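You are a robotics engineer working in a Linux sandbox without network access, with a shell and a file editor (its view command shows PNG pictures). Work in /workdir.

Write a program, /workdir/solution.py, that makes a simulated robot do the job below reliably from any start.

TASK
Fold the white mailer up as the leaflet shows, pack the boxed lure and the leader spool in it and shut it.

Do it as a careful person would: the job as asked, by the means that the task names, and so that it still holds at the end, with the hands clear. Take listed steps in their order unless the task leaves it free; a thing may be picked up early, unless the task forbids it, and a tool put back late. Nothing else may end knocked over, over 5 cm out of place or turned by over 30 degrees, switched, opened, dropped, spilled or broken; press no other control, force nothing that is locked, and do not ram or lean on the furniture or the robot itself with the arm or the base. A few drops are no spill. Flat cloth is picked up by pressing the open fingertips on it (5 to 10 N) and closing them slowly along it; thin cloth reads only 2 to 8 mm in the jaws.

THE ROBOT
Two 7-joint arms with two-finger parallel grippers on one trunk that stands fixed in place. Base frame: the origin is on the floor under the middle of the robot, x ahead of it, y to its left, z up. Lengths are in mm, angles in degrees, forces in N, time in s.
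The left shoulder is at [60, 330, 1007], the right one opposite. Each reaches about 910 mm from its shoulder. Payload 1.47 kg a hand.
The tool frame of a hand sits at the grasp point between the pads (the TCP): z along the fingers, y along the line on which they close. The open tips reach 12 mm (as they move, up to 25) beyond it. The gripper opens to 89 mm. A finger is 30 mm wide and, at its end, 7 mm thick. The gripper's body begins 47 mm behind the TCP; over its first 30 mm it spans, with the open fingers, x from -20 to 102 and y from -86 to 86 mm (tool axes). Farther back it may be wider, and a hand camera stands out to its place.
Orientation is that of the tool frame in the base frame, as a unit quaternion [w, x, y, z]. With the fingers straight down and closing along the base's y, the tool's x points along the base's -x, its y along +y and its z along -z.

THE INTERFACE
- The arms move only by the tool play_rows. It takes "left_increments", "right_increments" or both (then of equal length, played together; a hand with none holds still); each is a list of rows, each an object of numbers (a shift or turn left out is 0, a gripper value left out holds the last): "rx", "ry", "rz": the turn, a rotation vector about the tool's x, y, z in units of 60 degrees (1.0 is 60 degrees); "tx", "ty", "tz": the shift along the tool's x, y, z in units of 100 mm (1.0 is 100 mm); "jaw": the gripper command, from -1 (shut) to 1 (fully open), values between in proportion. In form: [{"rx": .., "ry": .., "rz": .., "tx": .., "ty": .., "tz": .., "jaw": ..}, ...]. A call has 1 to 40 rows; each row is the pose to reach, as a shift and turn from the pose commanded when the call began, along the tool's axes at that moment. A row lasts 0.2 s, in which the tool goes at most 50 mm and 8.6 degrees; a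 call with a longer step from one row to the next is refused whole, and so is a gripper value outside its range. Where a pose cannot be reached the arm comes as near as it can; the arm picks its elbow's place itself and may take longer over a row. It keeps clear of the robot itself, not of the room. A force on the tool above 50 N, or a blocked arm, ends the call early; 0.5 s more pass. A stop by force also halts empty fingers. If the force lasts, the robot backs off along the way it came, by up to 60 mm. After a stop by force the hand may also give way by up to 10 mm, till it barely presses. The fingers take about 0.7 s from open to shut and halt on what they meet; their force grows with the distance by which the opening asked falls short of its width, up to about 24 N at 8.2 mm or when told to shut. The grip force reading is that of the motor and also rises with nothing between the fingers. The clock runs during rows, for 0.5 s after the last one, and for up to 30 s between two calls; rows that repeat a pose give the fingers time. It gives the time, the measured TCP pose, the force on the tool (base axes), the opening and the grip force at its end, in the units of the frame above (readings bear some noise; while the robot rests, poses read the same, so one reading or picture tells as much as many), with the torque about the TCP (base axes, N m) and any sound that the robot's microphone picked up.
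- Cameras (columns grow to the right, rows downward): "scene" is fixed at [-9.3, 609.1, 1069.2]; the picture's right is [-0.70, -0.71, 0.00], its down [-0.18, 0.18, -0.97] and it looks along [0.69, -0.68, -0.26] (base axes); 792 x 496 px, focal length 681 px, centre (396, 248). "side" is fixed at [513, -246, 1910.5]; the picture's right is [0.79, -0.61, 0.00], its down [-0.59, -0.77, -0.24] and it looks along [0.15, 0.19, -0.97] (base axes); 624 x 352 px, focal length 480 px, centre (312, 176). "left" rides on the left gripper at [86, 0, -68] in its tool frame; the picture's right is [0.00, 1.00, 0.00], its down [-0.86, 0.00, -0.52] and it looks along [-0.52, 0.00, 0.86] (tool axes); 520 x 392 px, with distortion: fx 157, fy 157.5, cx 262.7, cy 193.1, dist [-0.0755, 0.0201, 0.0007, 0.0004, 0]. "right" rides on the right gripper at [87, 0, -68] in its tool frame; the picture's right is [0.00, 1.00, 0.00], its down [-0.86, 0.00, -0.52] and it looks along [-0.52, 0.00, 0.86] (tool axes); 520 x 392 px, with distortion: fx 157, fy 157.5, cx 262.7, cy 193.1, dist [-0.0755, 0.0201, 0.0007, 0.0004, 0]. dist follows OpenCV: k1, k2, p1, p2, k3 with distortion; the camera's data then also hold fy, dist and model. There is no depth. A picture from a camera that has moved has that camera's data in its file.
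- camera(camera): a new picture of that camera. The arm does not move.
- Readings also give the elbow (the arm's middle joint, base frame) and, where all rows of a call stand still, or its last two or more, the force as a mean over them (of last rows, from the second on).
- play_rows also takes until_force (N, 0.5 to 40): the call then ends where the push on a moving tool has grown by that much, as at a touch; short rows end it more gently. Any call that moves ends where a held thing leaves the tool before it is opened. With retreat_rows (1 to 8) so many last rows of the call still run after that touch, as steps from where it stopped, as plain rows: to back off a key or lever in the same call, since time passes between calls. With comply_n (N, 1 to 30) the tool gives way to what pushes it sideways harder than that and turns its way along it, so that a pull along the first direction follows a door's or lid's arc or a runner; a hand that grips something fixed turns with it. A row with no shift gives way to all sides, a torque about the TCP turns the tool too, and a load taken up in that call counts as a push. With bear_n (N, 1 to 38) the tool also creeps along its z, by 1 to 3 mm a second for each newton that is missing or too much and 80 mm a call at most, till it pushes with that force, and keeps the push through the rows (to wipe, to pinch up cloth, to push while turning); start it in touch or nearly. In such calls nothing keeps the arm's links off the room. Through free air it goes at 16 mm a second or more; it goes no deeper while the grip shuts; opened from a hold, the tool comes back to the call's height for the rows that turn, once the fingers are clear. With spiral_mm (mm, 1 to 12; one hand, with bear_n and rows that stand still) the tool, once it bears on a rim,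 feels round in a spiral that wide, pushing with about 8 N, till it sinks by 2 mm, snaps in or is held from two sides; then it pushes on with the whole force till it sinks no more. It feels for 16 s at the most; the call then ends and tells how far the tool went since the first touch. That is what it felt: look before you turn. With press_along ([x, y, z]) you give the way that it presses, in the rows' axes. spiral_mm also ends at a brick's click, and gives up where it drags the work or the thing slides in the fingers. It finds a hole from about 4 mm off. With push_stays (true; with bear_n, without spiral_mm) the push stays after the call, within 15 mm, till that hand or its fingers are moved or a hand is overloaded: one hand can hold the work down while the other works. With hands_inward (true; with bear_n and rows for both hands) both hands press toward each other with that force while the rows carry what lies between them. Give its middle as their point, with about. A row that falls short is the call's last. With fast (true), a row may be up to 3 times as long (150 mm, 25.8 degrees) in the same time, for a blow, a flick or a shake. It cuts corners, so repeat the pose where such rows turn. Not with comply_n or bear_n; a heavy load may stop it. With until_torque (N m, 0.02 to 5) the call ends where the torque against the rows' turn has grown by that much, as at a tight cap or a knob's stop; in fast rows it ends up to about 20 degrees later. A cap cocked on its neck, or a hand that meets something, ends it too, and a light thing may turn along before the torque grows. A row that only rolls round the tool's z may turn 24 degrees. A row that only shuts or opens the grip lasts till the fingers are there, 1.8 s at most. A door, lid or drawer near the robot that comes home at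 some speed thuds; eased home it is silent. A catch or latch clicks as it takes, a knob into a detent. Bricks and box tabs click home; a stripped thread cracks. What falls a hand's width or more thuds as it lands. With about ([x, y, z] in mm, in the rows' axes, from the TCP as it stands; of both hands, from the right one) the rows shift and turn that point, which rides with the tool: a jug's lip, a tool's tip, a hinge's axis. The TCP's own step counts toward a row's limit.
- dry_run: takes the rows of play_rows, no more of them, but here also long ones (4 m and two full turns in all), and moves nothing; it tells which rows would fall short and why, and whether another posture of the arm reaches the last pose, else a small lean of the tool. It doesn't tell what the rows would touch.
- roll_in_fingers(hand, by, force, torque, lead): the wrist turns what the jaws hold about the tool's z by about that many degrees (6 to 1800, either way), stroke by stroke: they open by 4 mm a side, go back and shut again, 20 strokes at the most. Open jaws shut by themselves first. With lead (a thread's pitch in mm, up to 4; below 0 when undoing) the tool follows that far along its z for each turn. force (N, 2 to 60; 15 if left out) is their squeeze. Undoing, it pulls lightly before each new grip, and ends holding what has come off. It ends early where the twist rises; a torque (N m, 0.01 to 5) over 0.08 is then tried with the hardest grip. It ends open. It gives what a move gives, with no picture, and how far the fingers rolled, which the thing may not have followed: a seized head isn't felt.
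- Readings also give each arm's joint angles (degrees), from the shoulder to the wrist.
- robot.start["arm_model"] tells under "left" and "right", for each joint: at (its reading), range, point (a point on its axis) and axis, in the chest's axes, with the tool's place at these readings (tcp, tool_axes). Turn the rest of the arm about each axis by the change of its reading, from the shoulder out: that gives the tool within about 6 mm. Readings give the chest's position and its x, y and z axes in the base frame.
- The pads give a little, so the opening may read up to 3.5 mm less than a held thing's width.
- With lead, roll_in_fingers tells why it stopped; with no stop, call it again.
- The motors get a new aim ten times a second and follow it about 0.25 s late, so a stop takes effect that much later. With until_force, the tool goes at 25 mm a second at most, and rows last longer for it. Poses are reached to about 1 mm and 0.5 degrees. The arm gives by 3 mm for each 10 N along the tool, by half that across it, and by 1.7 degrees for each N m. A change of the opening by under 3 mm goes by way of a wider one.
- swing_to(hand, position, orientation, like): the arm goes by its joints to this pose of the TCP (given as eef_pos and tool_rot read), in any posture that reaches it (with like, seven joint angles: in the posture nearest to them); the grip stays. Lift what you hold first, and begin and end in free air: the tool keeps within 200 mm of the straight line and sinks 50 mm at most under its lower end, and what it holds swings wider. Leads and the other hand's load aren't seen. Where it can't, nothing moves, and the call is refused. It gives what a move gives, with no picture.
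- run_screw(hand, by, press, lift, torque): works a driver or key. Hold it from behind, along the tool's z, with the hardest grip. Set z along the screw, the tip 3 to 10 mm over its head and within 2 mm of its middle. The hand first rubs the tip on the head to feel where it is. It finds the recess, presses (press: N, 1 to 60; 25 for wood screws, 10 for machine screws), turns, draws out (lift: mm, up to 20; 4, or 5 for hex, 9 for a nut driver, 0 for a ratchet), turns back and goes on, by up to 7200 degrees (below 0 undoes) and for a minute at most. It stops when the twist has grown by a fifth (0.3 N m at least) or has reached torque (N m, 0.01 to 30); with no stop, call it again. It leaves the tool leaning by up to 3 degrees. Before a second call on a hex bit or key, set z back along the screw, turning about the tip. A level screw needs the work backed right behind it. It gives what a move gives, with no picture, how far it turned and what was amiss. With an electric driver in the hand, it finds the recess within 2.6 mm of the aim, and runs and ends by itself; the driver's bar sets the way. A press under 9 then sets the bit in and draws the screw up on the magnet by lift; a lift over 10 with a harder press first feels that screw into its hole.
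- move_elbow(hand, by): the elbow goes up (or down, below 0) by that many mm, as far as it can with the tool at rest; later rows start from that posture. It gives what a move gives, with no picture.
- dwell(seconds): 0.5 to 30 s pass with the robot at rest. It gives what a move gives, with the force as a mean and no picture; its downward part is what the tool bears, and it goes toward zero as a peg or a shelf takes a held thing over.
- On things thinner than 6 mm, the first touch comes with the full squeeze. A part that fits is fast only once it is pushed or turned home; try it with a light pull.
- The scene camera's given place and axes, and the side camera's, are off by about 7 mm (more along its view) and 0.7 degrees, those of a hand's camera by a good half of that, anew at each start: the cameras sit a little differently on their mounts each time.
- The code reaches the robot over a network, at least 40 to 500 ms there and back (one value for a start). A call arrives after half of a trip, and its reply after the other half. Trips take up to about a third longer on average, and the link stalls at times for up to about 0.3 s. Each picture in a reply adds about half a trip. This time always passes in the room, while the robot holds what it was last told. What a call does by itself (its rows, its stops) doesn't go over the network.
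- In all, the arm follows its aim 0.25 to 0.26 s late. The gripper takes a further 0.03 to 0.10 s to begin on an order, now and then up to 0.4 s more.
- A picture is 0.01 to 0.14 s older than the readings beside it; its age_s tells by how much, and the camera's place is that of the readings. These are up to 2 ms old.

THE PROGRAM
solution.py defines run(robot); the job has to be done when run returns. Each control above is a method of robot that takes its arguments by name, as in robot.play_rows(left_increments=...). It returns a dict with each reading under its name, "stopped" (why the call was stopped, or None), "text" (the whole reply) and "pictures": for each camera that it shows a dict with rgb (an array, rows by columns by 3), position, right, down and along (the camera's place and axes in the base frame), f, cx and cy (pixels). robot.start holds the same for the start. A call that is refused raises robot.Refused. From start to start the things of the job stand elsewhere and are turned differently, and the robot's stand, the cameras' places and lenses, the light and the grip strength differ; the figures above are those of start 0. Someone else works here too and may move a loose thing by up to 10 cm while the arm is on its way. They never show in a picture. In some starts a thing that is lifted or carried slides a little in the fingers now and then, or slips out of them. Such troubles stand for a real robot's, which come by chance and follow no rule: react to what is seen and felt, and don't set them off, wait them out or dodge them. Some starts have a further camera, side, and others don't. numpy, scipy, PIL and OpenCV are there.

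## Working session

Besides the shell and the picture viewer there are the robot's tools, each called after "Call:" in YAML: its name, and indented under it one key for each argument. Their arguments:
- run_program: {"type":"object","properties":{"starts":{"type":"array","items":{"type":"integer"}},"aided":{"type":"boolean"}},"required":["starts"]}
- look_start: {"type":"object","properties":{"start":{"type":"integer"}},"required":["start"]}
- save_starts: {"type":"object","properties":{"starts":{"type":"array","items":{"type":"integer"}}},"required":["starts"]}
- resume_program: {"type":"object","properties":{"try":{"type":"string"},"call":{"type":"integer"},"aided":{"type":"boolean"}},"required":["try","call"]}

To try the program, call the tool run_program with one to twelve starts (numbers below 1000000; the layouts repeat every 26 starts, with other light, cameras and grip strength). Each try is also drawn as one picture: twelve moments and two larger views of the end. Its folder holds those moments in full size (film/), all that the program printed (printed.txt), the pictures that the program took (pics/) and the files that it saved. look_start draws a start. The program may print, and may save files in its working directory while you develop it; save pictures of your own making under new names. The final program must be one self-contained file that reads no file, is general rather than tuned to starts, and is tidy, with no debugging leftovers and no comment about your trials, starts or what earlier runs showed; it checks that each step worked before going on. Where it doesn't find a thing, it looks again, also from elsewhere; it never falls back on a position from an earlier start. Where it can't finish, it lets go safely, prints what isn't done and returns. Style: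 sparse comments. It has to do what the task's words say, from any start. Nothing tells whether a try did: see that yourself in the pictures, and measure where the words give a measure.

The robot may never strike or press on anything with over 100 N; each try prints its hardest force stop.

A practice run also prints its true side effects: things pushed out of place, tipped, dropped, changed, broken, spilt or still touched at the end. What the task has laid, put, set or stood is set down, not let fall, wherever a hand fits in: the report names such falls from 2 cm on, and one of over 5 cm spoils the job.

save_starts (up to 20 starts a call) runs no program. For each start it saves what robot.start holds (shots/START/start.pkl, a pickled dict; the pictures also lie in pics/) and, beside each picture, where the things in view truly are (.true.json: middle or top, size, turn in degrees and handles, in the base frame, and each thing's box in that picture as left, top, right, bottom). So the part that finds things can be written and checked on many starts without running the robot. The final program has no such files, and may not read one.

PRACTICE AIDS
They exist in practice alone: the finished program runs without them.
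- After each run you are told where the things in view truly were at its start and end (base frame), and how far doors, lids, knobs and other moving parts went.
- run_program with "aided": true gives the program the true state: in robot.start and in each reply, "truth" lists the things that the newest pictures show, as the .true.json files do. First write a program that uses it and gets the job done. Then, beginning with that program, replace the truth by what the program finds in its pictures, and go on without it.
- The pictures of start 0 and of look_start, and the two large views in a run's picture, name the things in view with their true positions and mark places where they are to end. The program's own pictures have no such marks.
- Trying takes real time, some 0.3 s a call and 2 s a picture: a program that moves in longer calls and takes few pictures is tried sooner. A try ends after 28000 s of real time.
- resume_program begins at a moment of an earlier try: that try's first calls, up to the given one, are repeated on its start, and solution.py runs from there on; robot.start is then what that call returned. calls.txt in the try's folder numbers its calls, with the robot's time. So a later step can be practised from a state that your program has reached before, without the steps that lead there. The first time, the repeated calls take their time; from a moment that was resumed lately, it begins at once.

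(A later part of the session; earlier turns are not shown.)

```bash
cd /workdir/dev; cat fold.py
```

```text
# ---------------------------------------------------------------- folding; ways are written for the left hand

def on_wall(a, r, hinge, out=1.4):
    """Distance from the middle and height of a point on the outer face of a wall that is raised by a."""
    return hinge + r * cos(a) + out * sin(a), 1.4 + r * sin(a) - out * cos(a)


def on_lid(back, lid, r, d=0):
    """The point r along the lid and d on its inner side, and the lid's axes (along, left, inner side)."""
    R = turn_y(-back - lid)
    return np.array([WALL_X + HEIGHT * cos(back), 0, 1.4 + HEIGHT * sin(back)]) + R @ [r, 0, d], R


class Job:
    def __init__(self, robot):
        self.arms = Arms(robot)
        self.box = None

    def move(self, ways, **options):
        self.arms.move({h: [self.box.pose(p, h) for p in way] for h, way in ways.items()}, **options)

    def go(self, h, way, **options):
        self.move({h: way}, **options)

    def at(self, h):
        p = self.arms.aim[h].copy()
        p[:3], p[3:5], p[5] = self.box.local(p[:3]), p[3:5] @ self.box.R[:2, :2], p[5] - self.box.heading
        return mirrored(p, h)

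    def aside(self, h, az=None, w=None):
        """Wait beside the work, where there is room to turn the hand."""
        p = mirrored(self.arms.aim[h], h)
        q = pose(450, 255, self.box.origin[2] + 215, az=np.clip(p[5], -150, 120), w=p[6] if w is None else w)
        self.arms.go(h, [mirrored(q, h)], speed=45)
        q[5] = np.clip(q[5] if az is None else az, -150, 120)
        self.arms.swing(h, mirrored(q, h))

    def reach(self, h, p, over=150):
        above = shifted(p, z=max(over - p[2], 0))
        if abs(self.at(h)[5] - p[5]) > 100:
            self.aside(h, p[5], p[6])
        self.go(h, [above, p], speed=35)

    def rise(self, h, to=150):
        p = self.at(h)
        if p[6] > 0:
            p[6] = min(p[6] + 5, 89)
        self.go(h, [shifted(p, z=10), shifted(p, z=max(to - p[2], 10))])

    def hold(self, h, p, force=22):
        self.reach(h, shifted(p, z=12))
        self.go(h, [shifted(p, z=-.3 * force)], speed=5, rest=2)
        self.arms.press(h, force, 3)

    def locate(self, h):
        dump(self, NAME[h])
        self.box = true_box(self.arms.robot)

    def slide(self, shift, turn):
        """Both hands press on the flat blank and draw it along the table."""
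        start = self.box.point([15, 0, CARD])

        def at(h, f, z):
            a = turn * (f - .5)
            return pose(*(start + f * shift + turn_z(a) @ [0, 112 * h, z]), turn_z(a)[:2, :2] @ [-10, 0], a, edge=-1)
        arms = self.arms
        arms.move({h: [at(h, 0, 70), at(h, 0, 10)] for h in NAME}, speed=40)
        arms.move({h: [at(h, 0, -3)] for h in NAME}, speed=5, rest=1)
        arms.move({h: [at(h, f, -3) for f in np.linspace(0, 1, 9)[1:]] for h in NAME}, speed=12, rest=1)
        rep(self, 'slid', LEFT, RIGHT)
        arms.move({h: [at(h, 1, 10), at(h, 1, 90)] for h in NAME}, speed=40)

    def square_up(self, to):
        """The fingertips slip on the card, so each stroke goes farther than the blank has to."""
        for _ in range(14):
            turn = wrap(to.heading - self.box.heading)
            if abs(turn) < 3 and np.all(np.abs(to.origin - self.box.origin) < [7, 15, 1]):
                return
            goal = np.array([565, -10, to.origin[2]]) if abs(turn) > 45 else to.point([15, 0, 0])
            shift = goal - self.box.point([15, 0, 0])
            self.slide(np.clip(1.6 * shift, [-110, -90, 0], [60, 90, 0]), np.clip(1.8 * turn, -90, 90))
            nominal(self, box=to)
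            self.locate(LEFT)
            rep(self, 'squared')
        raise Failed('the blank could not be squared up')

    def fold_front(self, h):
        def at(a, r=49):
            x, z = on_wall(a, r, WALL_X)
            return pose(-x, 45, z, (-30, 10), -180, edge=-1)
        self.reach(h, at(-22, 90))
        nominal(self, front=None, left_front_ear=None, right_front_ear=None)
        self.go(h, [at(a) for a in span(-25, 45, 7)], speed=8, rest=2)
        rep(self, 'F up', h)
        expect(self, 'front', 30)
        self.go(h, [at(a) for a in span(45, 150, 10)], speed=10, rest=3)
        rep(self, 'F flip', h)
        self.go(h, [at(a) for a in span(146, 66, 12)] + [shifted(at(66), x=-25), shifted(at(66), x=-25, z=100)], speed=25)
        nominal(self, front=74, left_front_ear=0, right_front_ear=0)
        rep(self, 'F rel')
        expect(self, 'front', 65)

    def break_back(self, h):
        def at(a, into, twist=0):
            x, y = np.array([WALL_X + 162 * cos(a), 102]) - into * np.array([cos(18), sin(18)])
            return pose(x, y, 162 * sin(a) - .5, turn_z(18)[:2, :2] @ [5, twist], 108, 70, pad=-1)
        self.reach(h, shifted(at(0, -6), z=12))
        self.go(h, [at(0, -6), at(0, -6), at(0, 5)], speed=3, rest=2)
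        rep(self, 'B push', h)
        nominal(self, back=None, lid=None, tuck=None, left_wing=None, right_wing=None, left_back_ear=None, right_back_ear=None)
        self.go(h, [at(4.5, 5), at(4.5, 5, 28)], speed=5, turn=5, rest=2)
        rep(self, 'B twist', h)
        self.go(h, [at(a, 6, 28) for a in span(5, 64, 3.5)], speed=11, rest=2)
        rep(self, 'B up', h)
        expect(self, 'back', 40)
        self.go(h, [at(a, 2, 28) for a in span(64, 30, 6)] + [at(30, -15, 28), shifted(at(30, -15, 28), y=90, z=30)], speed=25)
        nominal(self, back=22, lid=0, tuck=0, left_wing=0, right_wing=0, left_back_ear=0, right_back_ear=0)
        rep(self, 'B rel')

    def flip_back(self, h):
        def at(a, out=0):
            r, drop, y = (np.interp(a, [70, 95, 115, 135, 146], v) for v in
                          ([167, 150, 135, 90, 50], [18, 0, 0, 0, 0], [97, 97, 70, 30, 10]))
            return pose(WALL_X + r * cos(a) + out, y, r * sin(a) - drop + 2, (0, 20), 0, edge=-1)
        self.go(h, [shifted(at(17, 15), y=90, z=50), shifted(at(17, 15), y=60), at(17, 15)], rest=1)
        nominal(self, back=None, lid=None, tuck=None, left_wing=None, right_wing=None, left_back_ear=None, right_back_ear=None)
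        self.go(h, [at(a) for a in span(17, 150, 5.5)], speed=25, rest=2)
        rep(self, 'B flip', h)
        self.go(h, [at(166)], speed=4, rest=12)
        rep(self, 'B flip', h)
        self.go(h, [at(175)], speed=2, rest=28)
        rep(self, 'B flip', h)
        self.go(h, [at(a) for a in span(166, 88, 6)] + [at(88, 20), shifted(at(88, 20), y=120)], speed=30)
        nominal(self, front=55, back=94, lid=3, tuck=0, left_wing=0, right_wing=0, left_back_ear=-45, right_back_ear=-45)
        rep(self, 'B rel')
        expect(self, 'back', 60)

    def fold_ear(self, h, end):
        """end = 1 for the back wall's ear, -1 for the front wall's."""
        def at(a, gap=0):
            lean = (-25 * a / 135, 40 - 10 * a / 135) if end > 0 else (0, 15)
            normal = np.array([end * cos(a), sin(a), 0])
            clear = np.abs(normal @ axes(pose(0, 0, 0, lean, 90))[:, :2]) @ [15, 6.5] + 1.4 + gap
            x, y, _ = [end * (WALL_X + 2 - 36 * sin(a)), EAR_Y + 36 * cos(a), 0] + clear * normal
            return pose(x, y, 20, lean, 90)
        name = NAME[h] + (' back ear' if end > 0 else ' front ear')
        first = -40 if end > 0 else -5
        self.reach(h, shifted(at(first, 20), y=60 if end > 0 else 0))
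        nominal(self, **{name: None})
        self.go(h, [at(first, 20)] + [at(a) for a in span(first, 145, 14)], speed=12, rest=2)
        rep(self, name, h)
        self.go(h, [at(a) for a in span(145, 60, 15)] + [at(60, 20), shifted(at(60, 20), y=30), shifted(at(60, 20), y=30, z=130)], speed=30)
        nominal(self, **{name: 72})
        rep(self, 'ear rel')
        expect(self, name, 50)

    def pinch_front(self, h):
        p = pose(-WALL_X - 1, 37, 36, (0, 28), 90, 66)
        self.reach(h, shifted(p, x=-14, z=-5))
        nominal(self, front=None)
        self.go(h, [shifted(p, x=-6, w=36), shifted(p, w=12)] + [shifted(p, w=0)] * 3 + [shifted(p, z=-2, w=0), shifted(p, z=-4, w=0)], speed=5, rest=2)
        self.arms.press(h, 12)
        rep(self, 'pinch F', h)

    def draw_box(self, h, to):
        """The hand that pinches a wall slides the box to another place."""
        p = self.at(h)
        self.go(h, [shifted(p, z=2)], speed=4)
        self.box = to
        nominal(self, box=to)
        self.go(h, [shifted(p, z=2), p], speed=15, rest=2)
        self.arms.press(h, 12)

    def let_go(self, h, w=46):
        p = self.at(h)
        self.go(h, [shifted(p, z=3), shifted(p, z=3, w=w), shifted(p, z=3, w=w), shifted(p, z=150 - p[2], w=w)])

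    def break_side(self, h):
        def walk(a, into, twist=0):
            return pose(-15, TOP_Y + 6.8 * cos(a / 2) + 58.9 * cos(a) - into, 6.8 * sin(a / 2) + 58.9 * sin(a) - .5,
                        (twist, 10), 0, 46, pad=1)

        def lift(a, w=0):
            return pose(-15, SIDE_Y + HEIGHT * cos(a) + 9, HEIGHT * sin(a) + 35, (8, 10), 0, w, pad=1)
        name = NAME[h] + ' outer'
        self.reach(h, shifted(walk(0, -7), z=12))
        self.go(h, [walk(0, -7), walk(0, -7), walk(0, 5)], speed=3, rest=2)
        rep(self, 'side push', h)
        nominal(self, **{NAME[h] + k: None for k in (' inner', ' top', ' outer')})
        self.go(h, [walk(10, 6), walk(10, 6, 25)], speed=5, turn=5, rest=2)
        self.go(h, [walk(a, 6, np.interp(a, [35, 70], [25, 12])) for a in span(10, 70, 6)], speed=7, rest=2)
        rep(self, 'side walk', h)
        self.go(h, [lift(4, 46), lift(4)], speed=8, rest=3)
        rep(self, 'side pinch', h)
        self.go(h, [lift(a) for a in span(4, 60, 6)], speed=7, rest=2)
        rep(self, 'side lift', h, -h)
        self.go(h, [lift(a) for a in span(60, 28, 8)] + [shifted(lift(28, 30), y=10)] * 2, speed=10)
        self.go(h, [shifted(lift(28, 46), y=25, z=45), shifted(lift(28, 46), y=50, z=65)])
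        nominal(self, **{name: 25, NAME[h] + ' top': 35, NAME[h] + ' inner': 5})
        rep(self, 'side rel')
        expect(self, name, 15)

    def roll_side(self, h):
        def lift(a, r=54):
            return pose(-8, *on_wall(a, r, SIDE_Y), (0, 35), -90, pad=1, edge=1)

        def roll(a, r, lean, az, w):
            y, z = on_wall(90 + a, r, np.interp(a, [70, 120], [91, 88]))
            return pose(-8, y + 5 * (a < 80) * -cos(az), z + 63, (0, lean), az, w, pad=1, edge=-sin(az))

        def clamp(z, w):
            return pose(-8, SIDE_Y + 1.4 - max(w, 9) / 2, z, (0, 0), -180, w)
        nominal(self, back=90, lid=0)
        self.reach(h, lift(9, 110), 110)
        nominal(self, **{NAME[h] + k: None for k in (' inner', ' top', ' outer')})
        self.go(h, [lift(12, 64)] + [lift(a) for a in span(22, 90, 9)] + [lift(90, 68)], speed=10, rest=2)
        rep(self, 'side 90', h, -h)
        nominal(self, **{NAME[h] + k: 90 for k in (' front ear', ' back ear')})
        self.arms.sounds = ''
        for steps in ([(15, 36, 35, -90, 0), (30, 38, 32, -90, 0), (45, 40, 28, -90, 0)], [(60, 42, 20, -90, 0), (75, 46, 10, -100, 0)],
                      [(75, 42, 8, -180, 0), (75, 42, 8, -180, 54)], [(90, 40, 6, -180, 52), (110, 42, 3, -180, 48)],
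                      [(135, 47, 0, -180, 41), (155, 54, 0, -180, 31)]):
            self.go(h, [roll(*step) for step in steps], speed=6, rest=2)
            rep(self, f'roll {steps[-1][0]}', h, -h)
        for way in ([clamp(8, 27), clamp(8, 20), clamp(8, 14), clamp(8, 9)], [clamp(8, 4)] * 3 + [clamp(1, 4)], [clamp(-5, 4)]):
            self.go(h, way, speed=2, rest=3)
            rep(self, 'clamp', h, -h, tip=h)
        free = shifted(clamp(8, 0), y=-3, w=30)
        self.go(h, [clamp(8, 4), free, free, shifted(free, z=70)], speed=12, rest=1)
        rep(self, 'free', h, -h)
        nominal(self, **{NAME[h] + k: 90 for k in (' inner', ' top', ' outer')})
        if self.arms.sounds.count('click') < 2:
            self.go(h, [clamp(78, 0)] * 3 + [clamp(68, 0), clamp(62, 0), clamp(57, 0)], speed=3, rest=3)
            rep(self, 'seat', h, -h, tip=h)
        self.rise(h)
        rep(self, 'side rel')
        return self.arms.sounds.count('click') >= 2

    def walls(self):
        h = LEFT
        self.aside(h, -180)
        self.hold(-h, pose(20, 45, CARD, (5, 0), -180, 50))
        self.locate(-h)
        rep(self, 'hold', -h)
        self.fold_front(h)
        self.locate(h)
        self.break_back(h)
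        self.rise(-h)
        self.hold(-h, pose(0, 168, CARD, (0, 20), 90, 70), 25)
        self.locate(h)
        rep(self, 'hold', -h)
        self.flip_back(h)
        self.rise(-h)

    def side(self, h, first):
        self.aside(h, 90, 0)
        self.locate(h)
        self.pinch_front(-h)
        self.locate(h)
        if first:
            self.draw_box(-h, Frame(590, 10, self.box.origin[2], 0))
            self.locate(h)
        for end in (1, -1):
            self.fold_ear(h, end)
        self.locate(h)
        self.break_side(h)
        for _ in range(3):
            self.locate(h)
            if self.roll_side(h):
                break
            self.locate(h)
            if angle(self, NAME[h] + ' inner', 90) + angle(self, NAME[h] + ' top', 90) > 172:
                break
        else:
            raise Failed('side')
        self.let_go(-h)
        nominal(self, front=88)
        rep(self, 'all rel')
```

```bash
cd /workdir/dev; cat pack.py shut.py r1.py dbg.py
```

```text
    def drag(self, h, name, top):
        for _ in range(4):
            fresh(self, 'side')
            at = true_item(self, name).origin
            out = at[:2] - [60, 330 * h]
            far = np.linalg.norm(out)
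            log(name, at, far)
            if far < 690:
                return
            out /= far
            p = pose(*at + [0, 0, top], -out * np.clip((far - 660) / 4, 8, 45), np.degrees(np.arctan2(out[1], out[0])), edge=-1)
            self.aside(h, 0, 0)
            self.arms.go(h, [shifted(p, *(-out * 50), 90)], speed=35)
            dump(self, NAME[h])
            self.arms.go(h, [shifted(p, z=8)], speed=15)
            self.arms.touch({h: [shifted(p, z=-8)]}, 3)
            self.arms.press(h, 6)
            rep(self, 'on thing', h)
            p = shifted(self.arms.aim[h], *(-out * 1.2 * (far - 630)))
            self.arms.go(h, [p], speed=10, rest=2)
            rep(self, 'dragged', h)
            self.arms.go(h, [shifted(p, z=110)])
            dump(self, NAME[h])

    def pick(self, h, thing, az, lean, width):
        p = pose(*thing.origin + [0, 0, 7], lean, az, min(width + 30, 89))
        self.aside(h, h * az, p[6])
        self.arms.go(h, [shifted(p, z=90)], speed=35)
        dump(self, NAME[h])
        self.arms.go(h, [shifted(p, z=30)])
        self.arms.go(h, [p], speed=10, rest=1)
        self.arms.go(h, [shifted(p, w=width), shifted(p, w=0)], rest=4)
        rep(self, 'picked', h)
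        self.arms.go(h, [shifted(p, z=15, w=0)], speed=8)

    def pack_lure(self, h):
        self.drag(h, 'boxed lure', 18)
        thing = true_item(self, 'boxed lure')
        az = h * wrap(h * thing.heading, 180)
        self.pick(h, thing, az, (0, 0), 45)
        az = 90 * np.sign(h * az)
        p = pose(-13, 0, 19, az=az)
        self.go(h, [pose(-13, 230, 24, az=az), pose(-13, 165, 100, az=az), shifted(p, z=81)], speed=20)
        dump(self, NAME[h])
        self.go(h, [p], speed=8, rest=2)
        rep(self, 'lure in', h)
        self.go(h, [shifted(p, w=53)], rest=3)
        self.go(h, [shifted(p, z=25, w=53), pose(-40, 0, 50, (12, 0), az)], speed=10, rest=2)
        dump(self, NAME[h])
        log('lure', true_box(self.arms.robot).local(true_item(self, 'boxed lure').origin))
        self.go(h, [pose(-47, 0, 26, (12, 0), az)], speed=6, rest=1)
        self.go(h, [pose(-46, 0, 14, (12, 0), az)], speed=4, rest=2)
        rep(self, 'gap', h, tip=h)
        self.go(h, [pose(-28, 0, 12, (3, 0), az), pose(-10, 0, 12, (-5, 0), az), pose(7, 0, 13, (-12, 0), az)], speed=6, rest=2)
        rep(self, 'pushed', h, tip=h)
        self.go(h, [pose(-10, 0, 16, (-5, 0), az), pose(-15, 0, 110, (-5, 0), az)])
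        dump(self, NAME[h])
        log('lure', true_box(self.arms.robot).local(true_item(self, 'boxed lure').origin))
        self.aside(h)

    def pack_spool(self, h):
        self.drag(h, 'leader spool', 17)
        thing = true_item(self, 'leader spool')
        self.pick(h, thing, h * -140, (0, 0), 54)
        self.locate(-h)
        p = pose(-21, 0, 11, az=-180)
        self.go(h, [pose(-21, 230, 24, az=-140), pose(-21, 150, 95, az=-160), shifted(p, z=84)], speed=20)
        self.go(h, [p], speed=8, rest=2)
        rep(self, 'spool in', h)
        self.go(h, [shifted(p, w=64)], rest=3)
        self.go(h, [shifted(p, z=110, w=64)], speed=20)
        dump(self, NAME[h])
        log('spool', true_box(self.arms.robot).local(true_item(self, 'leader spool').origin))
        self.aside(h)

    def break_tuck(self, h):
        def grip(a, w=0):
            crease, R = on_lid(BACK, -8 * a / 65, TUCK_X - LID_X)
            R = R @ turn_y(-a)
            return oriented(crease + R @ [17, 35, 0], R @ turn_y(90) @ axes(pose(0, 0, 0, (0, 42), 90)), 90, w)
        self.reach(h, shifted(grip(0, 50), y=110, z=12), 200)
        nominal(self, tuck=None, lid=None)
        self.go(h, [grip(0, 50), grip(0)], speed=15, rest=3)
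        rep(self, 'T pinch', h, -h)
        self.go(h, [grip(a) for a in span(0, 65, 5)], turn=5, rest=2)
        rep(self, 'T bent', h, -h)
        self.go(h, [grip(a) for a in span(65, 35, 6)] + [grip(35, 50)] * 2 + [shifted(grip(35, 50), y=130, z=12)], speed=20)
        nominal(self, tuck=33, lid=0)
        rep(self, 'T rel')

    def fold_wing(self, h):
        """The lid gives way to the push, so the finger's way is wider than the wing's own arc."""
        def at(x, y, w=60):
            return pose(x, y, 122, (0, 45), 90, w, pad=1, edge=-1)
        name = NAME[h] + ' wing'
        self.reach(h, shifted(at(100, 118), y=45, z=20), 190)
        nominal(self, **{name: None})
        for way in ([at(100, 118), at(80, 118), at(42, 118)], [at(26, 108), at(20, 95)], [at(24, 82), at(30, 66, 55)],
                    [at(42, 52, 40), at(54, 45, 24), at(62, 44, 8)]):
            self.go(h, way, speed=7, rest=2)
            rep(self, f'W {way[-1][:2]}', h, -h)
        self.go(h, [at(66, 44, 0)], rest=25)
        rep(self, 'W flat', h, -h)
        self.go(h, [at(40, 52, 50), at(28, 70, 65), at(22, 95, 70), at(15, 115, 70), shifted(at(15, 155, 70), z=40)], speed=20)
        nominal(self, **{name: 92})
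        rep(self, 'W rel')
        expect(self, name, 60)

    def steady(self, h):
        """Bear on the top of a side wall, clear of the lid's way."""
        p = pose(-3, 87, HEIGHT + CARD + 3.5, (0, 25), 90, 70, edge=-1)
        self.reach(h, shifted(p, y=10, z=25))
        self.go(h, [shifted(p, z=8)], speed=10, rest=1)
        self.go(h, [shifted(p, z=-4)], speed=4, rest=2)
        self.arms.press(h, 16)
        rep(self, 'steady', h, tip=h)
        if self.arms.force(h)[2] < 8 and not hasattr(self.arms.robot.r, 'note'):
            raise Failed('the box is not held')

    def shut(self, h):
        def on_tuck(lid, tuck, gap=0, lean=-10, w=89):
            crease, R = on_lid(90, lid, TUCK_X - LID_X)
            place = crease + R @ turn_y(-tuck) @ [30, 15, -1.4 - gap]
            return pose(*(place + [np.interp(lid + tuck, [75, 100], [6, 0]), 0, 0]), (lean, 0), 90, w, pad=1)

        def across(lid, tuck):
            p = on_tuck(lid, tuck)
            x, _, z = on_lid(90, lid, 50, -1.4)[0] - p[:3]
            return on_tuck(lid, tuck, 0, -np.degrees(np.arctan2(z, x)), np.hypot(x, z))

        def on_top(lid, r):
            return pose(*(on_lid(90, lid, r, -1.4)[0] + [0, 15, 0]), (0, 0), 90, 89, pad=-1)
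        self.reach(h, shifted(on_tuck(-4, 30, 14), y=110), 215)
        self.go(h, [on_tuck(-4, 30, 14)])
        nominal(self, lid=None, tuck=None, left_wing=None, right_wing=None)
        for a, b in (((0, 33), (22, 48)), ((22, 48), (40, 70)), ((40, 70), (50, 95)), ((50, 95), (53, 112))):
            self.go(h, [on_tuck(*k) for k in np.linspace(a, b, 7)], speed=8, rest=2)
            rep(self, f'tuck {b}', h, -h)
        self.go(h, [across(54, 112)], speed=7, rest=2)
        rep(self, 'across', h, -h)
        for a, b in ((54, 62), (62, 70)):
            self.go(h, [across(k, 112) for k in span(a, b, 2)], speed=5, rest=2)
            rep(self, f'lid {b}', h, -h)
        self.go(h, [on_top(70, 55)], speed=7, rest=2)
        rep(self, 'tuck rel', h)
        self.go(h, [on_top(a, 55 + (a - 70)) for a in span(70, 93, 3)], speed=4, rest=2)
        rep(self, 'lid 93', h, -h)
        self.arms.press(h, 12)
        rep(self, 'lid pressed', h)
        self.rise(-h)
        self.rise(h)
        rep(self, 'lid rel')
        self.aside(h)
        for _ in range(2):
            self.arms.reply = self.arms.robot.dwell(seconds=8)
            fresh(self, 'scene')
            rep(self, 'end')

    def close(self, h):
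        self.aside(h, 90, 50)
        self.locate(h)
        self.pinch_front(-h)
        self.locate(h)
        self.draw_box(-h, Frame(540, 10, self.box.origin[2], 0))
        self.locate(h)
        self.break_tuck(h)
        self.fold_wing(h)
        self.let_go(-h)
        self.locate(h)
        self.steady(h)
        self.locate(-h)
        self.fold_wing(-h)
        fresh(self, 'scene')
        self.shut(-h)


BACK = 86

def run(robot):
    job=Job(Spy(robot)); job.box=true_box(job.arms.robot)
    global VAR; VAR=variant(job)
    try:
        for h in NAME: job.arms.swing(h,pose(450,255*h,980,az=-25*h))
        job.square_up(Frame(505,10,740,0))
        job.walls()
        job.side(RIGHT,True); job.side(LEFT,False)
        job.aside(LEFT); job.aside(RIGHT); job.locate(LEFT); job.locate(RIGHT)
        job.pack_lure(LEFT); job.pack_spool(RIGHT)
        job.close(LEFT); job.locate(LEFT); job.locate(RIGHT)
    except Failed as e: log('FAILED',e)

import pickle
np.set_printoptions(precision=1, suppress=True, linewidth=200)
_log=open('log.txt','w',buffering=1)
_el=open('elbow.txt','w',buffering=1)
def log(*a): _log.write(' '.join(str(x) for x in a)+'\n')
TN={'front wall':'front','back wall':'back','lid':'lid','tuck flap':'tuck'}
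SH={'front':'F','back':'B','lid':'L','tuck':'T'}
for _s in ('left','right'):
    for _k,_v,_a in (('front ear','front ear','fe'),('back ear','back ear','be'),('outer wall','outer','o'),('wall top','top','t'),('inner wall','inner','i'),('lid wing','wing','w')):
        TN[_s+' '+_k]=_s+' '+_v; SH[_s+' '+_v]=_s[0]+_a
class Spy:
    """wraps the robot: counts calls, keeps the truth"""
    def __init__(s,r):
        s.r=r; s.start=r.start; s.Refused=r.Refused; s.n=0; s.T={}; s.ang={}; s.shown={}; s.take(r.start); s.M=None; s.snd=''
    def take(s,rep):
        t=rep.get('truth')
        if t:
            if isinstance(t,dict): t=t.get('things',t)
            for x in t:
                s.T[x['name']]=x
                k=x['name'][13:]
                if k in TN: s.ang[TN[k]]=x['now']
        return rep
    def __getattr__(s,k):
        def f(**kw):
            s.n+=1; r=s.take(getattr(s.r,k)(**kw))
            if 'left_elbow' in r and k!='camera': _el.write(f"{s.n} "+' | '.join(f"e{np.int32(r[h+'_elbow'])} t{np.int32(r[h+'_eef_pos'])} j{np.int32(r[h+'_joint angles'])}" for h in('left','right'))+'\n')
            if r.get('stopped'): log(f'  [{s.n}] STOP',r['stopped'][:110])
            for l in r['text'].split('\n'):
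                if 'sound' in l or 'click' in l or 'thud' in l: log(f'  [{s.n}]',l[:100])
            return r
        return f
def true_box(spy):
    m=spy.T['white mailer']; return Frame(m['centre'][0],m['centre'][1],740,wrap(m['yaw']+90))
def fresh(job,*cams):
    for c in cams: job.arms.robot.camera(camera=c)
def rep(job,tag,*hands,tip=None):
    a=job.arms; s=a.robot
    if type(s.r).__name__=='Mock': return s.r.note(tag)
    o=[]
    for h in hands: o.append(f"{NAME[h][0]}F{job.box.R.T@a.force(h)} w{a.width(h):.0f}")
    if tip: o.append('tip'+str(true_box(s).local(a.measured(tip,a.aim[tip])[:3])))
    for k,v in s.ang.items():
        if abs(v-s.shown.get(k,0))>1.5: o.append(f'{SH[k]}={v:.0f}'); s.shown[k]=v
    m=s.T.get('white mailer')
    if m:
        M=np.array([*m['centre'],wrap(m['yaw']+90),m['tilt']])
        if s.M is None or np.abs(M-s.M).max()>1.1: o.append('M'+str([int(round(x)) for x in M])); s.M=M
    log(f'[{s.n}] {tag}:',*o)
def nominal(job,**kw):
    r=job.arms.robot.r
    if type(r).__name__=='Mock': r.state.update({k.replace('_',' '):v for k,v in kw.items()})
def snap(job,name,*cams):
    s=job.arms.robot
    if type(s.r).__name__=='Mock': return
    P={c:s.camera(camera=c)['pictures'][c] for c in cams}
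    pickle.dump(dict(P=P,T=s.T,ang=s.ang,reply={k:v for k,v in job.arms.reply.items() if k not in('pictures','truth')},aim=job.arms.aim),open(f'snap_{name}.pkl','wb'))
    for c,p in P.items(): cv2.imwrite(f'snap_{name}_{c}.jpg',p['rgb'][...,::-1])
def expect(job,name,lo,hi=200):
    s=job.arms.robot
    if type(s.r).__name__=='Mock': return
    v=lambda: s.ang.get(name,-99)+(s.ang.get(name[:-5]+'top',0) if name.endswith('inner') else 0)
    if not lo<=v()<=hi: s.camera(camera='scene'); s.camera(camera='side')
    if not lo<=v()<=hi: snap(job,'fail','scene'); raise Failed(f'{name}={v()}')
def resume(robot):
    job=Job(Spy(robot)); a=job.arms
    for h in NAME:
        if a.width(h)<6: a.aim[h][6]=0
    a.robot.camera(camera='side'); job.box=true_box(a.robot); rep(job,'resume'); return job
def drift(arms,h,tag):
    if type(arms.robot.r).__name__!='Mock': _el.write(f'   {tag} {NAME[h][0]} {(arms.measured(h,arms.aim[h])-arms.aim[h])[:6]}\n')
def angle(job,name,default):
    s=job.arms.robot
    return default if type(s.r).__name__=='Mock' else s.ang.get(name,default)
def true_item(job,name):
    t=job.arms.robot.T[name]; return Frame(*t['centre'][:2],740,t['yaw'])
VAR=0
def variant(job):
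    s=job.arms.robot
    if type(s.r).__name__=='Mock': return 0
    c=s.T['white mailer']['centre']; v=VARS.get((int(c[0]),int(c[1])),0); log('variant',v); return v
VARS={(572,48):0,(567,23):3,(583,-17):1,(569,-6):2}
def dump(job,cam):
    s=job.arms.robot
    r=s.camera(camera=cam)
    if type(s.r).__name__=='Mock': return
    t=r['truth']; t=t.get('things',t) if isinstance(t,dict) else t
    pickle.dump(dict(cam=cam,pic=r['pictures'][cam],T=s.T,seen=[x['name'] for x in t],ang=s.ang,guess=(job.box.origin,job.box.heading),reply={k:v for k,v in job.arms.reply.items() if k not in('pictures','truth','text')}),open(f'view_{s.n:03d}.pkl','wb'))
```

Call:
run_program:
  starts: [23,13,17,19,10]
  aided: true

```text
start 23: the program ran to its end; ended at 323 s after 121 calls; force stops 0; side effects: mailer front is still touched; picture: runs/050_start23/film.png
truly, at the start (base frame, mm): white mailer middle [572.0, 48.0, 741.0], turned -94.0 degrees; boxed lure middle [781.0, 262.0, 749.0], turned 99.0 degrees; white mailer inside top [576.0, 47.0, 743.0], turned -94.0 degrees; leader spool middle [652.0, -338.0, 748.0], turned 86.0 degrees; white mailer right inner wall middle [557.0, -143.0, 741.0], turned to 0.0 degrees (shut 90.0, open 0.0); white mailer right wall top middle [559.0, -110.0, 741.0], turned to 0.0 degrees (shut 90.0, open 0.0); white mailer right outer wall middle [562.0, -76.0, 741.0], turned to -0.0 degrees (shut 90.0, open 0.0); white mailer right back ear middle [651.0, -75.0, 741.0], turned to 0.0 degrees (shut 90.0, open 0.0); white mailer right front ear middle [475.0, -61.0, 741.0], turned to -0.0 degrees (shut 90.0, open 0.0); white mailer right lid wing middle [741.0, -70.0, 741.0], turned to 0.0 degrees (shut 90.0,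 open 0.0); white mailer back wall middle [661.0, 41.0, 741.0], turned to -0.0 degrees (shut 90.0, open 0.0); white mailer front wall middle [483.0, 55.0, 741.0], turned to 0.0 degrees (shut 90.0, open 0.0); white mailer lid middle [749.0, 34.0, 741.0], turned to -0.0 degrees (shut 90.0, open 0.0)
truly, at the end (base frame, mm): white mailer middle [588.0, 11.0, 742.0], turned -90.0 degrees; boxed lure middle [781.0, 262.0, 749.0], turned 99.0 degrees; white mailer inside top [592.0, 11.0, 743.0], turned -90.0 degrees; leader spool middle [652.0, -338.0, 748.0], turned 86.0 degrees; white mailer front wall middle [529.0, 12.0, 772.0], turned to 89.7 degrees (shut 90.0, open 0.0); white mailer left front ear middle [527.0, 128.0, 771.0], turned to -3.0 degrees (shut 90.0, open 0.0); white mailer right lid wing middle [663.0, -93.0, 860.0], turned to 0.0 degrees (shut 90.0, open 0.0); white mailer left outer wall middle [588.0, 135.0, 742.0], turned to 0.5 degrees (shut 90.0, open 0.0); white mailer left wall top middle [588.0, 169.0, 742.0], turned to 0.1 degrees (shut 90.0, open 0.0); white mailer right inner wall middle [587.0, -129.0, 792.0], turned to 70.2 degrees (shut 90.0, open 0.0); white mailer lid middle [663.0, 11.0, 859.0], turned to 0.3 degrees (shut 90.0, open 0.0); white mailer back wall middle [651.0, 11.0, 772.0], turned to 82.1 degrees (shut 90.0, open 0.0); white mailer tuck flap middle [674.0, 11.0, 942.0], turned to -0.0 degrees (shut 90.0, open 0.0); white mailer right front ear middle [554.0, -83.0, 771.0], turned to 80.3 degrees (shut 90.0, open 0.0); white mailer right back ear middle [626.0, -86.0, 774.0], turned to 72.6 degrees (shut 90.0, open 0.0); white mailer left back ear middle [668.0, 121.0, 768.0], turned to -39.7 degrees (shut 90.0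, open 0.0)
truly, parts that move: white mailer right inner wall turns from 90 (shut) to 0 (open) degrees: 0 at the start, 0 to 130.5 on the way, 70.2 at the end; white mailer right wall top turns from 90 (shut) to 0 (open) degrees: 0 at the start, -0.7 to 60.7 on the way, 31.3 at the end; white mailer right outer wall turns from 90 (shut) to 0 (open) degrees: -0 at the start, -0 to 90.4 on the way, 18.6 at the end; white mailer right back ear turns from 90 (shut) to 0 (open) degrees: 0 at the start, -76.8 to 139.6 on the way, 72.6 at the end; white mailer right front ear turns from 90 (shut) to 0 (open) degrees: -0 at the start, -16.7 to 142.3 on the way, 80.3 at the end; white mailer right lid wing turns from 90 (shut) to 0 (open) degrees: 0 at the start, 0 to 0 on the way, 0 at the end; white mailer back wall turns from 90 (shut) to 0 (open) degrees: -0 at the start, -0 to 162 on the way, 82.1 at the end; white mailer front wall turns from 90 (shut) to 0 (open) degrees: 0 at the start, 0 to 142.7 on the way, 89.7 at the end

start 13: the program ran to its end; ended at 412 s after 161 calls; force stops 0; side effects: mailer front is still touched; picture: runs/050_start13/film.png
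truly, at the start (base frame, mm): white mailer middle [567.0, 23.0, 741.0], turned -93.0 degrees; boxed lure middle [791.0, 298.0, 749.0], turned -120.0 degrees; white mailer inside top [571.0, 23.0, 743.0], turned -93.0 degrees; leader spool middle [745.0, -188.0, 748.0], turned -41.0 degrees
truly, at the end (base frame, mm): white mailer middle [589.0, 10.0, 741.0], turned -90.0 degrees; boxed lure middle [791.0, 298.0, 749.0], turned -120.0 degrees; white mailer inside top [593.0, 10.0, 743.0], turned -90.0 degrees; leader spool middle [745.0, -188.0, 748.0], turned -41.0 degrees; white mailer front wall middle [530.0, 10.0, 772.0], turned to 89.7 degrees (shut 90.0, open 0.0); white mailer right front ear middle [556.0, -80.0, 771.0], turned to 89.5 degrees (shut 90.0, open 0.0); white mailer right wall top middle [589.0, -81.0, 803.0], turned to 79.8 degrees (shut 90.0, open 0.0); white mailer right inner wall middle [589.0, -77.0, 774.0], turned to 99.4 degrees (shut 90.0, open 0.0); white mailer right outer wall middle [589.0, -84.0, 772.0], turned to 89.6 degrees (shut 90.0, open 0.0); white mailer left lid wing middle [651.0, 114.0, 861.0], turned to 1.1 degrees (shut 90.0, open 0.0); white mailer right back ear middle [623.0, -81.0, 771.0], turned to 89.5 degrees (shut 90.0, open 0.0); white mailer tuck flap middle [653.0, 9.0, 944.0], turned to -0.6 degrees (shut 90.0, open 0.0); white mailer lid middle [651.0, 9.0, 860.0], turned to 0.3 degrees (shut 90.0, open 0.0); white mailer back wall middle [649.0, 9.0, 772.0], turned to 88.8 degrees (shut 90.0, open 0.0); white mailer left inner wall middle [590.0, 151.0, 785.0], turned to 78.6 degrees (shut 90.0, open 0.0); white mailer left front ear middle [556.0, 105.0, 771.0], turned to 77.8 degrees (shut 90.0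, open 0.0)
truly, parts that move: white mailer left front ear turns from 90 (shut) to 0 (open) degrees: -0 at the start, -12.8 to 149.2 on the way, 77.8 at the end; white mailer left inner wall turns from 90 (shut) to 0 (open) degrees: 0 at the start, 0 to 132.4 on the way, 78.6 at the end; white mailer left wall top turns from 90 (shut) to 0 (open) degrees: 0 at the start, 0 to 60.7 on the way, 32.2 at the end; white mailer left outer wall turns from 90 (shut) to 0 (open) degrees: -0 at the start, -0 to 90.5 on the way, 12.4 at the end; white mailer front wall turns from 90 (shut) to 0 (open) degrees: 0 at the start, 0 to 141.1 on the way, 89.7 at the end; white mailer left back ear turns from 90 (shut) to 0 (open) degrees: 0 at the start, -75.8 to 146.4 on the way, 74.6 at the end; white mailer back wall turns from 90 (shut) to 0 (open) degrees: -0 at the start, -0 to 161.7 on the way, 88.8 at the end; white mailer left lid wing turns from 90 (shut) to 0 (open) degrees: 0 at the start, 0 to 8.6 on the way, 1.1 at the end

start 17: the program ran to its end; ended at 337 s after 121 calls; force stops 0; side effects: mailer front is still touched; mailer left front ear is still touched; picture: runs/050_start17/film.png
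truly, at the start (base frame, mm): white mailer middle [583.0, -17.0, 741.0], turned -93.0 degrees; boxed lure middle [781.0, 210.0, 749.0], turned -99.0 degrees; white mailer inside top [587.0, -17.0, 743.0], turned -93.0 degrees; leader spool middle [683.0, -345.0, 748.0], turned 49.0 degrees; teal t-shirt middle [819.0, 555.0, 751.0]
truly, at the end (base frame, mm): white mailer middle [590.0, 11.0, 742.0], turned -90.0 degrees; boxed lure middle [781.0, 210.0, 749.0], turned -99.0 degrees; white mailer inside top [594.0, 11.0, 743.0], turned -90.0 degrees; leader spool middle [683.0, -345.0, 748.0], turned 49.0 degrees; white mailer left front ear middle [530.0, 128.0, 771.0], turned to -1.0 degrees (shut 90.0, open 0.0); white mailer front wall middle [531.0, 11.0, 772.0], turned to 89.6 degrees (shut 90.0, open 0.0); white mailer left outer wall middle [590.0, 135.0, 742.0], turned to 0.5 degrees (shut 90.0, open 0.0); white mailer right lid wing middle [666.0, -93.0, 860.0], turned to 0.0 degrees (shut 90.0, open 0.0); white mailer left wall top middle [590.0, 169.0, 742.0], turned to 0.1 degrees (shut 90.0, open 0.0); white mailer tuck flap middle [678.0, 11.0, 942.0], turned to -0.7 degrees (shut 90.0, open 0.0); white mailer lid middle [666.0, 11.0, 859.0], turned to 0.3 degrees (shut 90.0, open 0.0); white mailer right inner wall middle [590.0, -129.0, 784.0], turned to 78.8 degrees (shut 90.0, open 0.0); white mailer left inner wall middle [590.0, 203.0, 742.0], turned to 0.0 degrees (shut 90.0, open 0.0); white mailer back wall middle [653.0, 11.0, 772.0], turned to 81.6 degrees (shut 90.0, open 0.0); white mailer left back ear middle [670.0, 121.0, 768.0], turned to -39.3 degrees (shut 90.0, open 0.0); white mailer right front ear middle [556.0, -85.0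, 771.0], turned to 76.7 degrees (shut 90.0, open 0.0)
truly, parts that move: white mailer left front ear turns from 90 (shut) to 0 (open) degrees: -0 at the start, -15.2 to -0 on the way, -1 at the end; white mailer left inner wall turns from 90 (shut) to 0 (open) degrees: 0 at the start, 0 to 0.1 on the way, 0 at the end; white mailer left wall top turns from 90 (shut) to 0 (open) degrees: 0 at the start, 0 to 0.2 on the way, 0.1 at the end; white mailer left outer wall turns from 90 (shut) to 0 (open) degrees: -0 at the start, -0 to 1.1 on the way, 0.5 at the end; white mailer front wall turns from 90 (shut) to 0 (open) degrees: 0 at the start, 0 to 142.2 on the way, 89.6 at the end; white mailer left back ear turns from 90 (shut) to 0 (open) degrees: 0 at the start, -75.2 to 0 on the way, -39.3 at the end; white mailer back wall turns from 90 (shut) to 0 (open) degrees: -0 at the start, -0 to 161.5 on the way, 81.6 at the end; white mailer left lid wing turns from 90 (shut) to 0 (open) degrees: 0 at the start, 0 to 7.1 on the way, 1.2 at the end

start 19: the program ran to its end; ended at 483 s after 162 calls; force stops 0; side effects: mailer front is still touched; picture: runs/050_start19/film.png
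truly, at the start (base frame, mm): white mailer middle [569.0, 102.0, 741.0], turned -112.0 degrees; boxed lure middle [834.0, 271.0, 749.0], turned -78.0 degrees; white mailer inside top [573.0, 100.0, 743.0], turned -112.0 degrees; leader spool middle [747.0, -217.0, 748.0], turned 36.0 degrees; white mailer left front ear middle [531.0, 242.0, 741.0], turned to -0.0 degrees (shut 90.0, open 0.0); white mailer front wall middle [487.0, 135.0, 741.0], turned to 0.0 degrees (shut 90.0, open 0.0); white mailer left outer wall middle [616.0, 216.0, 741.0], turned to -0.0 degrees (shut 90.0, open 0.0); white mailer left wall top middle [629.0, 248.0, 741.0], turned to 0.0 degrees (shut 90.0, open 0.0); white mailer left inner wall middle [641.0, 279.0, 741.0], turned to 0.0 degrees (shut 90.0, open 0.0); white mailer right front ear middle [444.0, 27.0, 741.0], turned to -0.0 degrees (shut 90.0, open 0.0); white mailer left back ear middle [695.0, 176.0, 741.0], turned to 0.0 degrees (shut 90.0, open 0.0); white mailer back wall middle [653.0, 68.0, 741.0], turned to -0.0 degrees (shut 90.0, open 0.0); white mailer right outer wall middle [523.0, -13.0, 741.0], turned to -0.0 degrees (shut 90.0, open 0.0); white mailer right wall top middle [510.0, -45.0, 741.0], turned to 0.0 degrees (shut 90.0, open 0.0); white mailer right back ear middle [608.0, -39.0, 741.0], turned to 0.0 degrees (shut 90.0, open 0.0); white mailer left lid wing middle [774.0, 132.0, 741.0], turned to 0.0 degrees (shut 90.0, open 0.0)
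truly, at the end (base frame, mm): white mailer middle [585.0, 15.0, 742.0], turned -90.0 degrees; boxed lure middle [834.0, 271.0, 749.0], turned -78.0 degrees; white mailer inside top [589.0, 15.0, 743.0], turned -90.0 degrees; leader spool middle [747.0, -217.0, 748.0], turned 36.0 degrees; white mailer right front ear middle [552.0, -76.0, 771.0], turned to 89.5 degrees (shut 90.0, open 0.0); white mailer front wall middle [526.0, 14.0, 772.0], turned to 89.7 degrees (shut 90.0, open 0.0); white mailer right wall top middle [585.0, -76.0, 803.0], turned to 81.7 degrees (shut 90.0, open 0.0); white mailer right inner wall middle [585.0, -72.0, 773.0], turned to 97.5 degrees (shut 90.0, open 0.0); white mailer right outer wall middle [585.0, -79.0, 772.0], turned to 89.6 degrees (shut 90.0, open 0.0); white mailer left lid wing middle [657.0, 119.0, 860.0], turned to 1.0 degrees (shut 90.0, open 0.0); white mailer right back ear middle [621.0, -75.0, 773.0], turned to 89.6 degrees (shut 90.0, open 0.0); white mailer tuck flap middle [666.0, 15.0, 943.0], turned to 0.0 degrees (shut 90.0, open 0.0); white mailer back wall middle [648.0, 15.0, 772.0], turned to 83.6 degrees (shut 90.0, open 0.0); white mailer lid middle [657.0, 15.0, 859.0], turned to 0.1 degrees (shut 90.0, open 0.0); white mailer left inner wall middle [585.0, 156.0, 784.0], turned to 77.6 degrees (shut 90.0, open 0.0); white mailer left front ear middle [551.0, 110.0, 771.0], turned to 77.7 degrees (shut 90.0, open 0.0)
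truly, parts that move: white mailer left front ear turns from 90 (shut) to 0 (open) degrees: -0 at the start, -16.3 to 146.3 on the way, 77.7 at the end; white mailer front wall turns from 90 (shut) to 0 (open) degrees: 0 at the start, 0 to 142.5 on the way, 89.7 at the end; white mailer left outer wall turns from 90 (shut) to 0 (open) degrees: -0 at the start, -0 to 90.4 on the way, 12.1 at the end; white mailer left wall top turns from 90 (shut) to 0 (open) degrees: 0 at the start, 0 to 60.6 on the way, 33 at the end; white mailer left inner wall turns from 90 (shut) to 0 (open) degrees: 0 at the start, 0 to 134.6 on the way, 77.6 at the end; white mailer right front ear turns from 90 (shut) to 0 (open) degrees: -0 at the start, -16.3 to 149.7 on the way, 89.5 at the end; white mailer left back ear turns from 90 (shut) to 0 (open) degrees: 0 at the start, -75.9 to 143.1 on the way, 74.9 at the end; white mailer back wall turns from 90 (shut) to 0 (open) degrees: -0 at the start, -0 to 161.7 on the way, 83.6 at the end

start 10: the program ran to its end; ended at 452 s after 162 calls; force stops 0; side effects: mailer front is still touched; picture: runs/050_start10/film.png
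truly, at the start (base frame, mm): white mailer middle [557.0, 112.0, 741.0], turned -108.0 degrees; boxed lure middle [791.0, 503.0, 749.0], turned 161.0 degrees; white mailer inside top [560.0, 111.0, 743.0], turned -108.0 degrees; leader spool middle [790.0, -108.0, 748.0], turned 36.0 degrees; white mailer right inner wall middle [498.0, -69.0, 741.0], turned to 0.0 degrees (shut 90.0, open 0.0); white mailer right wall top middle [508.0, -38.0, 741.0], turned to 0.0 degrees (shut 90.0, open 0.0); white mailer right outer wall middle [518.0, -6.0, 741.0], turned to -0.0 degrees (shut 90.0, open 0.0); white mailer right front ear middle [437.0, 29.0, 741.0], turned to -0.0 degrees (shut 90.0, open 0.0); white mailer right back ear middle [605.0, -25.0, 741.0], turned to 0.0 degrees (shut 90.0, open 0.0); white mailer right lid wing middle [694.0, -42.0, 741.0], turned to 0.0 degrees (shut 90.0, open 0.0); white mailer front wall middle [472.0, 140.0, 741.0], turned to 0.0 degrees (shut 90.0, open 0.0); white mailer back wall middle [642.0, 85.0, 741.0], turned to -0.0 degrees (shut 90.0, open 0.0); white mailer lid middle [725.0, 58.0, 741.0], turned to -0.0 degrees (shut 90.0, open 0.0); white mailer left front ear middle [508.0, 250.0, 741.0], turned to -0.0 degrees (shut 90.0, open 0.0); white mailer left outer wall middle [595.0, 230.0, 741.0], turned to -0.0 degrees (shut 90.0, open 0.0)
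truly, at the end (base frame, mm): white mailer middle [585.0, 12.0, 742.0], turned -90.0 degrees; boxed lure middle [791.0, 503.0, 749.0], turned 161.0 degrees; white mailer inside top [589.0, 12.0, 743.0], turned -90.0 degrees; leader spool middle [790.0, -108.0, 748.0], turned 36.0 degrees; white mailer front wall middle [526.0, 12.0, 772.0], turned to 89.9 degrees (shut 90.0, open 0.0); white mailer right front ear middle [552.0, -78.0, 771.0], turned to 89.5 degrees (shut 90.0, open 0.0); white mailer right wall top middle [585.0, -78.0, 803.0], turned to 80.5 degrees (shut 90.0, open 0.0); white mailer right inner wall middle [585.0, -74.0, 774.0], turned to 98.8 degrees (shut 90.0, open 0.0); white mailer right outer wall middle [585.0, -81.0, 772.0], turned to 89.6 degrees (shut 90.0, open 0.0); white mailer left lid wing middle [646.0, 117.0, 861.0], turned to 1.1 degrees (shut 90.0, open 0.0); white mailer right back ear middle [618.0, -78.0, 771.0], turned to 89.5 degrees (shut 90.0, open 0.0); white mailer tuck flap middle [648.0, 12.0, 944.0], turned to -0.0 degrees (shut 90.0, open 0.0); white mailer lid middle [646.0, 12.0, 860.0], turned to 0.4 degrees (shut 90.0, open 0.0); white mailer back wall middle [645.0, 12.0, 772.0], turned to 88.6 degrees (shut 90.0, open 0.0); white mailer left inner wall middle [585.0, 159.0, 785.0], turned to 72.1 degrees (shut 90.0, open 0.0); white mailer left front ear middle [551.0, 108.0, 771.0], turned to 76.9 degrees (shut 90.0, open 0.0)
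truly, parts that move: white mailer right inner wall turns from 90 (shut) to 0 (open) degrees: 0 at the start, 0 to 107.3 on the way, 98.8 at the end; white mailer right wall top turns from 90 (shut) to 0 (open) degrees: 0 at the start, -1.2 to 89.9 on the way, 80.5 at the end; white mailer right outer wall turns from 90 (shut) to 0 (open) degrees: -0 at the start, -0 to 90.4 on the way, 89.6 at the end; white mailer right front ear turns from 90 (shut) to 0 (open) degrees: -0 at the start, -16.7 to 145.1 on the way, 89.5 at the end; white mailer right back ear turns from 90 (shut) to 0 (open) degrees: 0 at the start, -75 to 142.9 on the way, 89.5 at the end; white mailer right lid wing turns from 90 (shut) to 0 (open) degrees: 0 at the start, 0 to 0 on the way, 0 at the end; white mailer front wall turns from 90 (shut) to 0 (open) degrees: 0 at the start, 0 to 142.7 on the way, 89.9 at the end; white mailer back wall turns from 90 (shut) to 0 (open) degrees: -0 at the start, -0 to 161.4 on the way, 88.6 at the end
```

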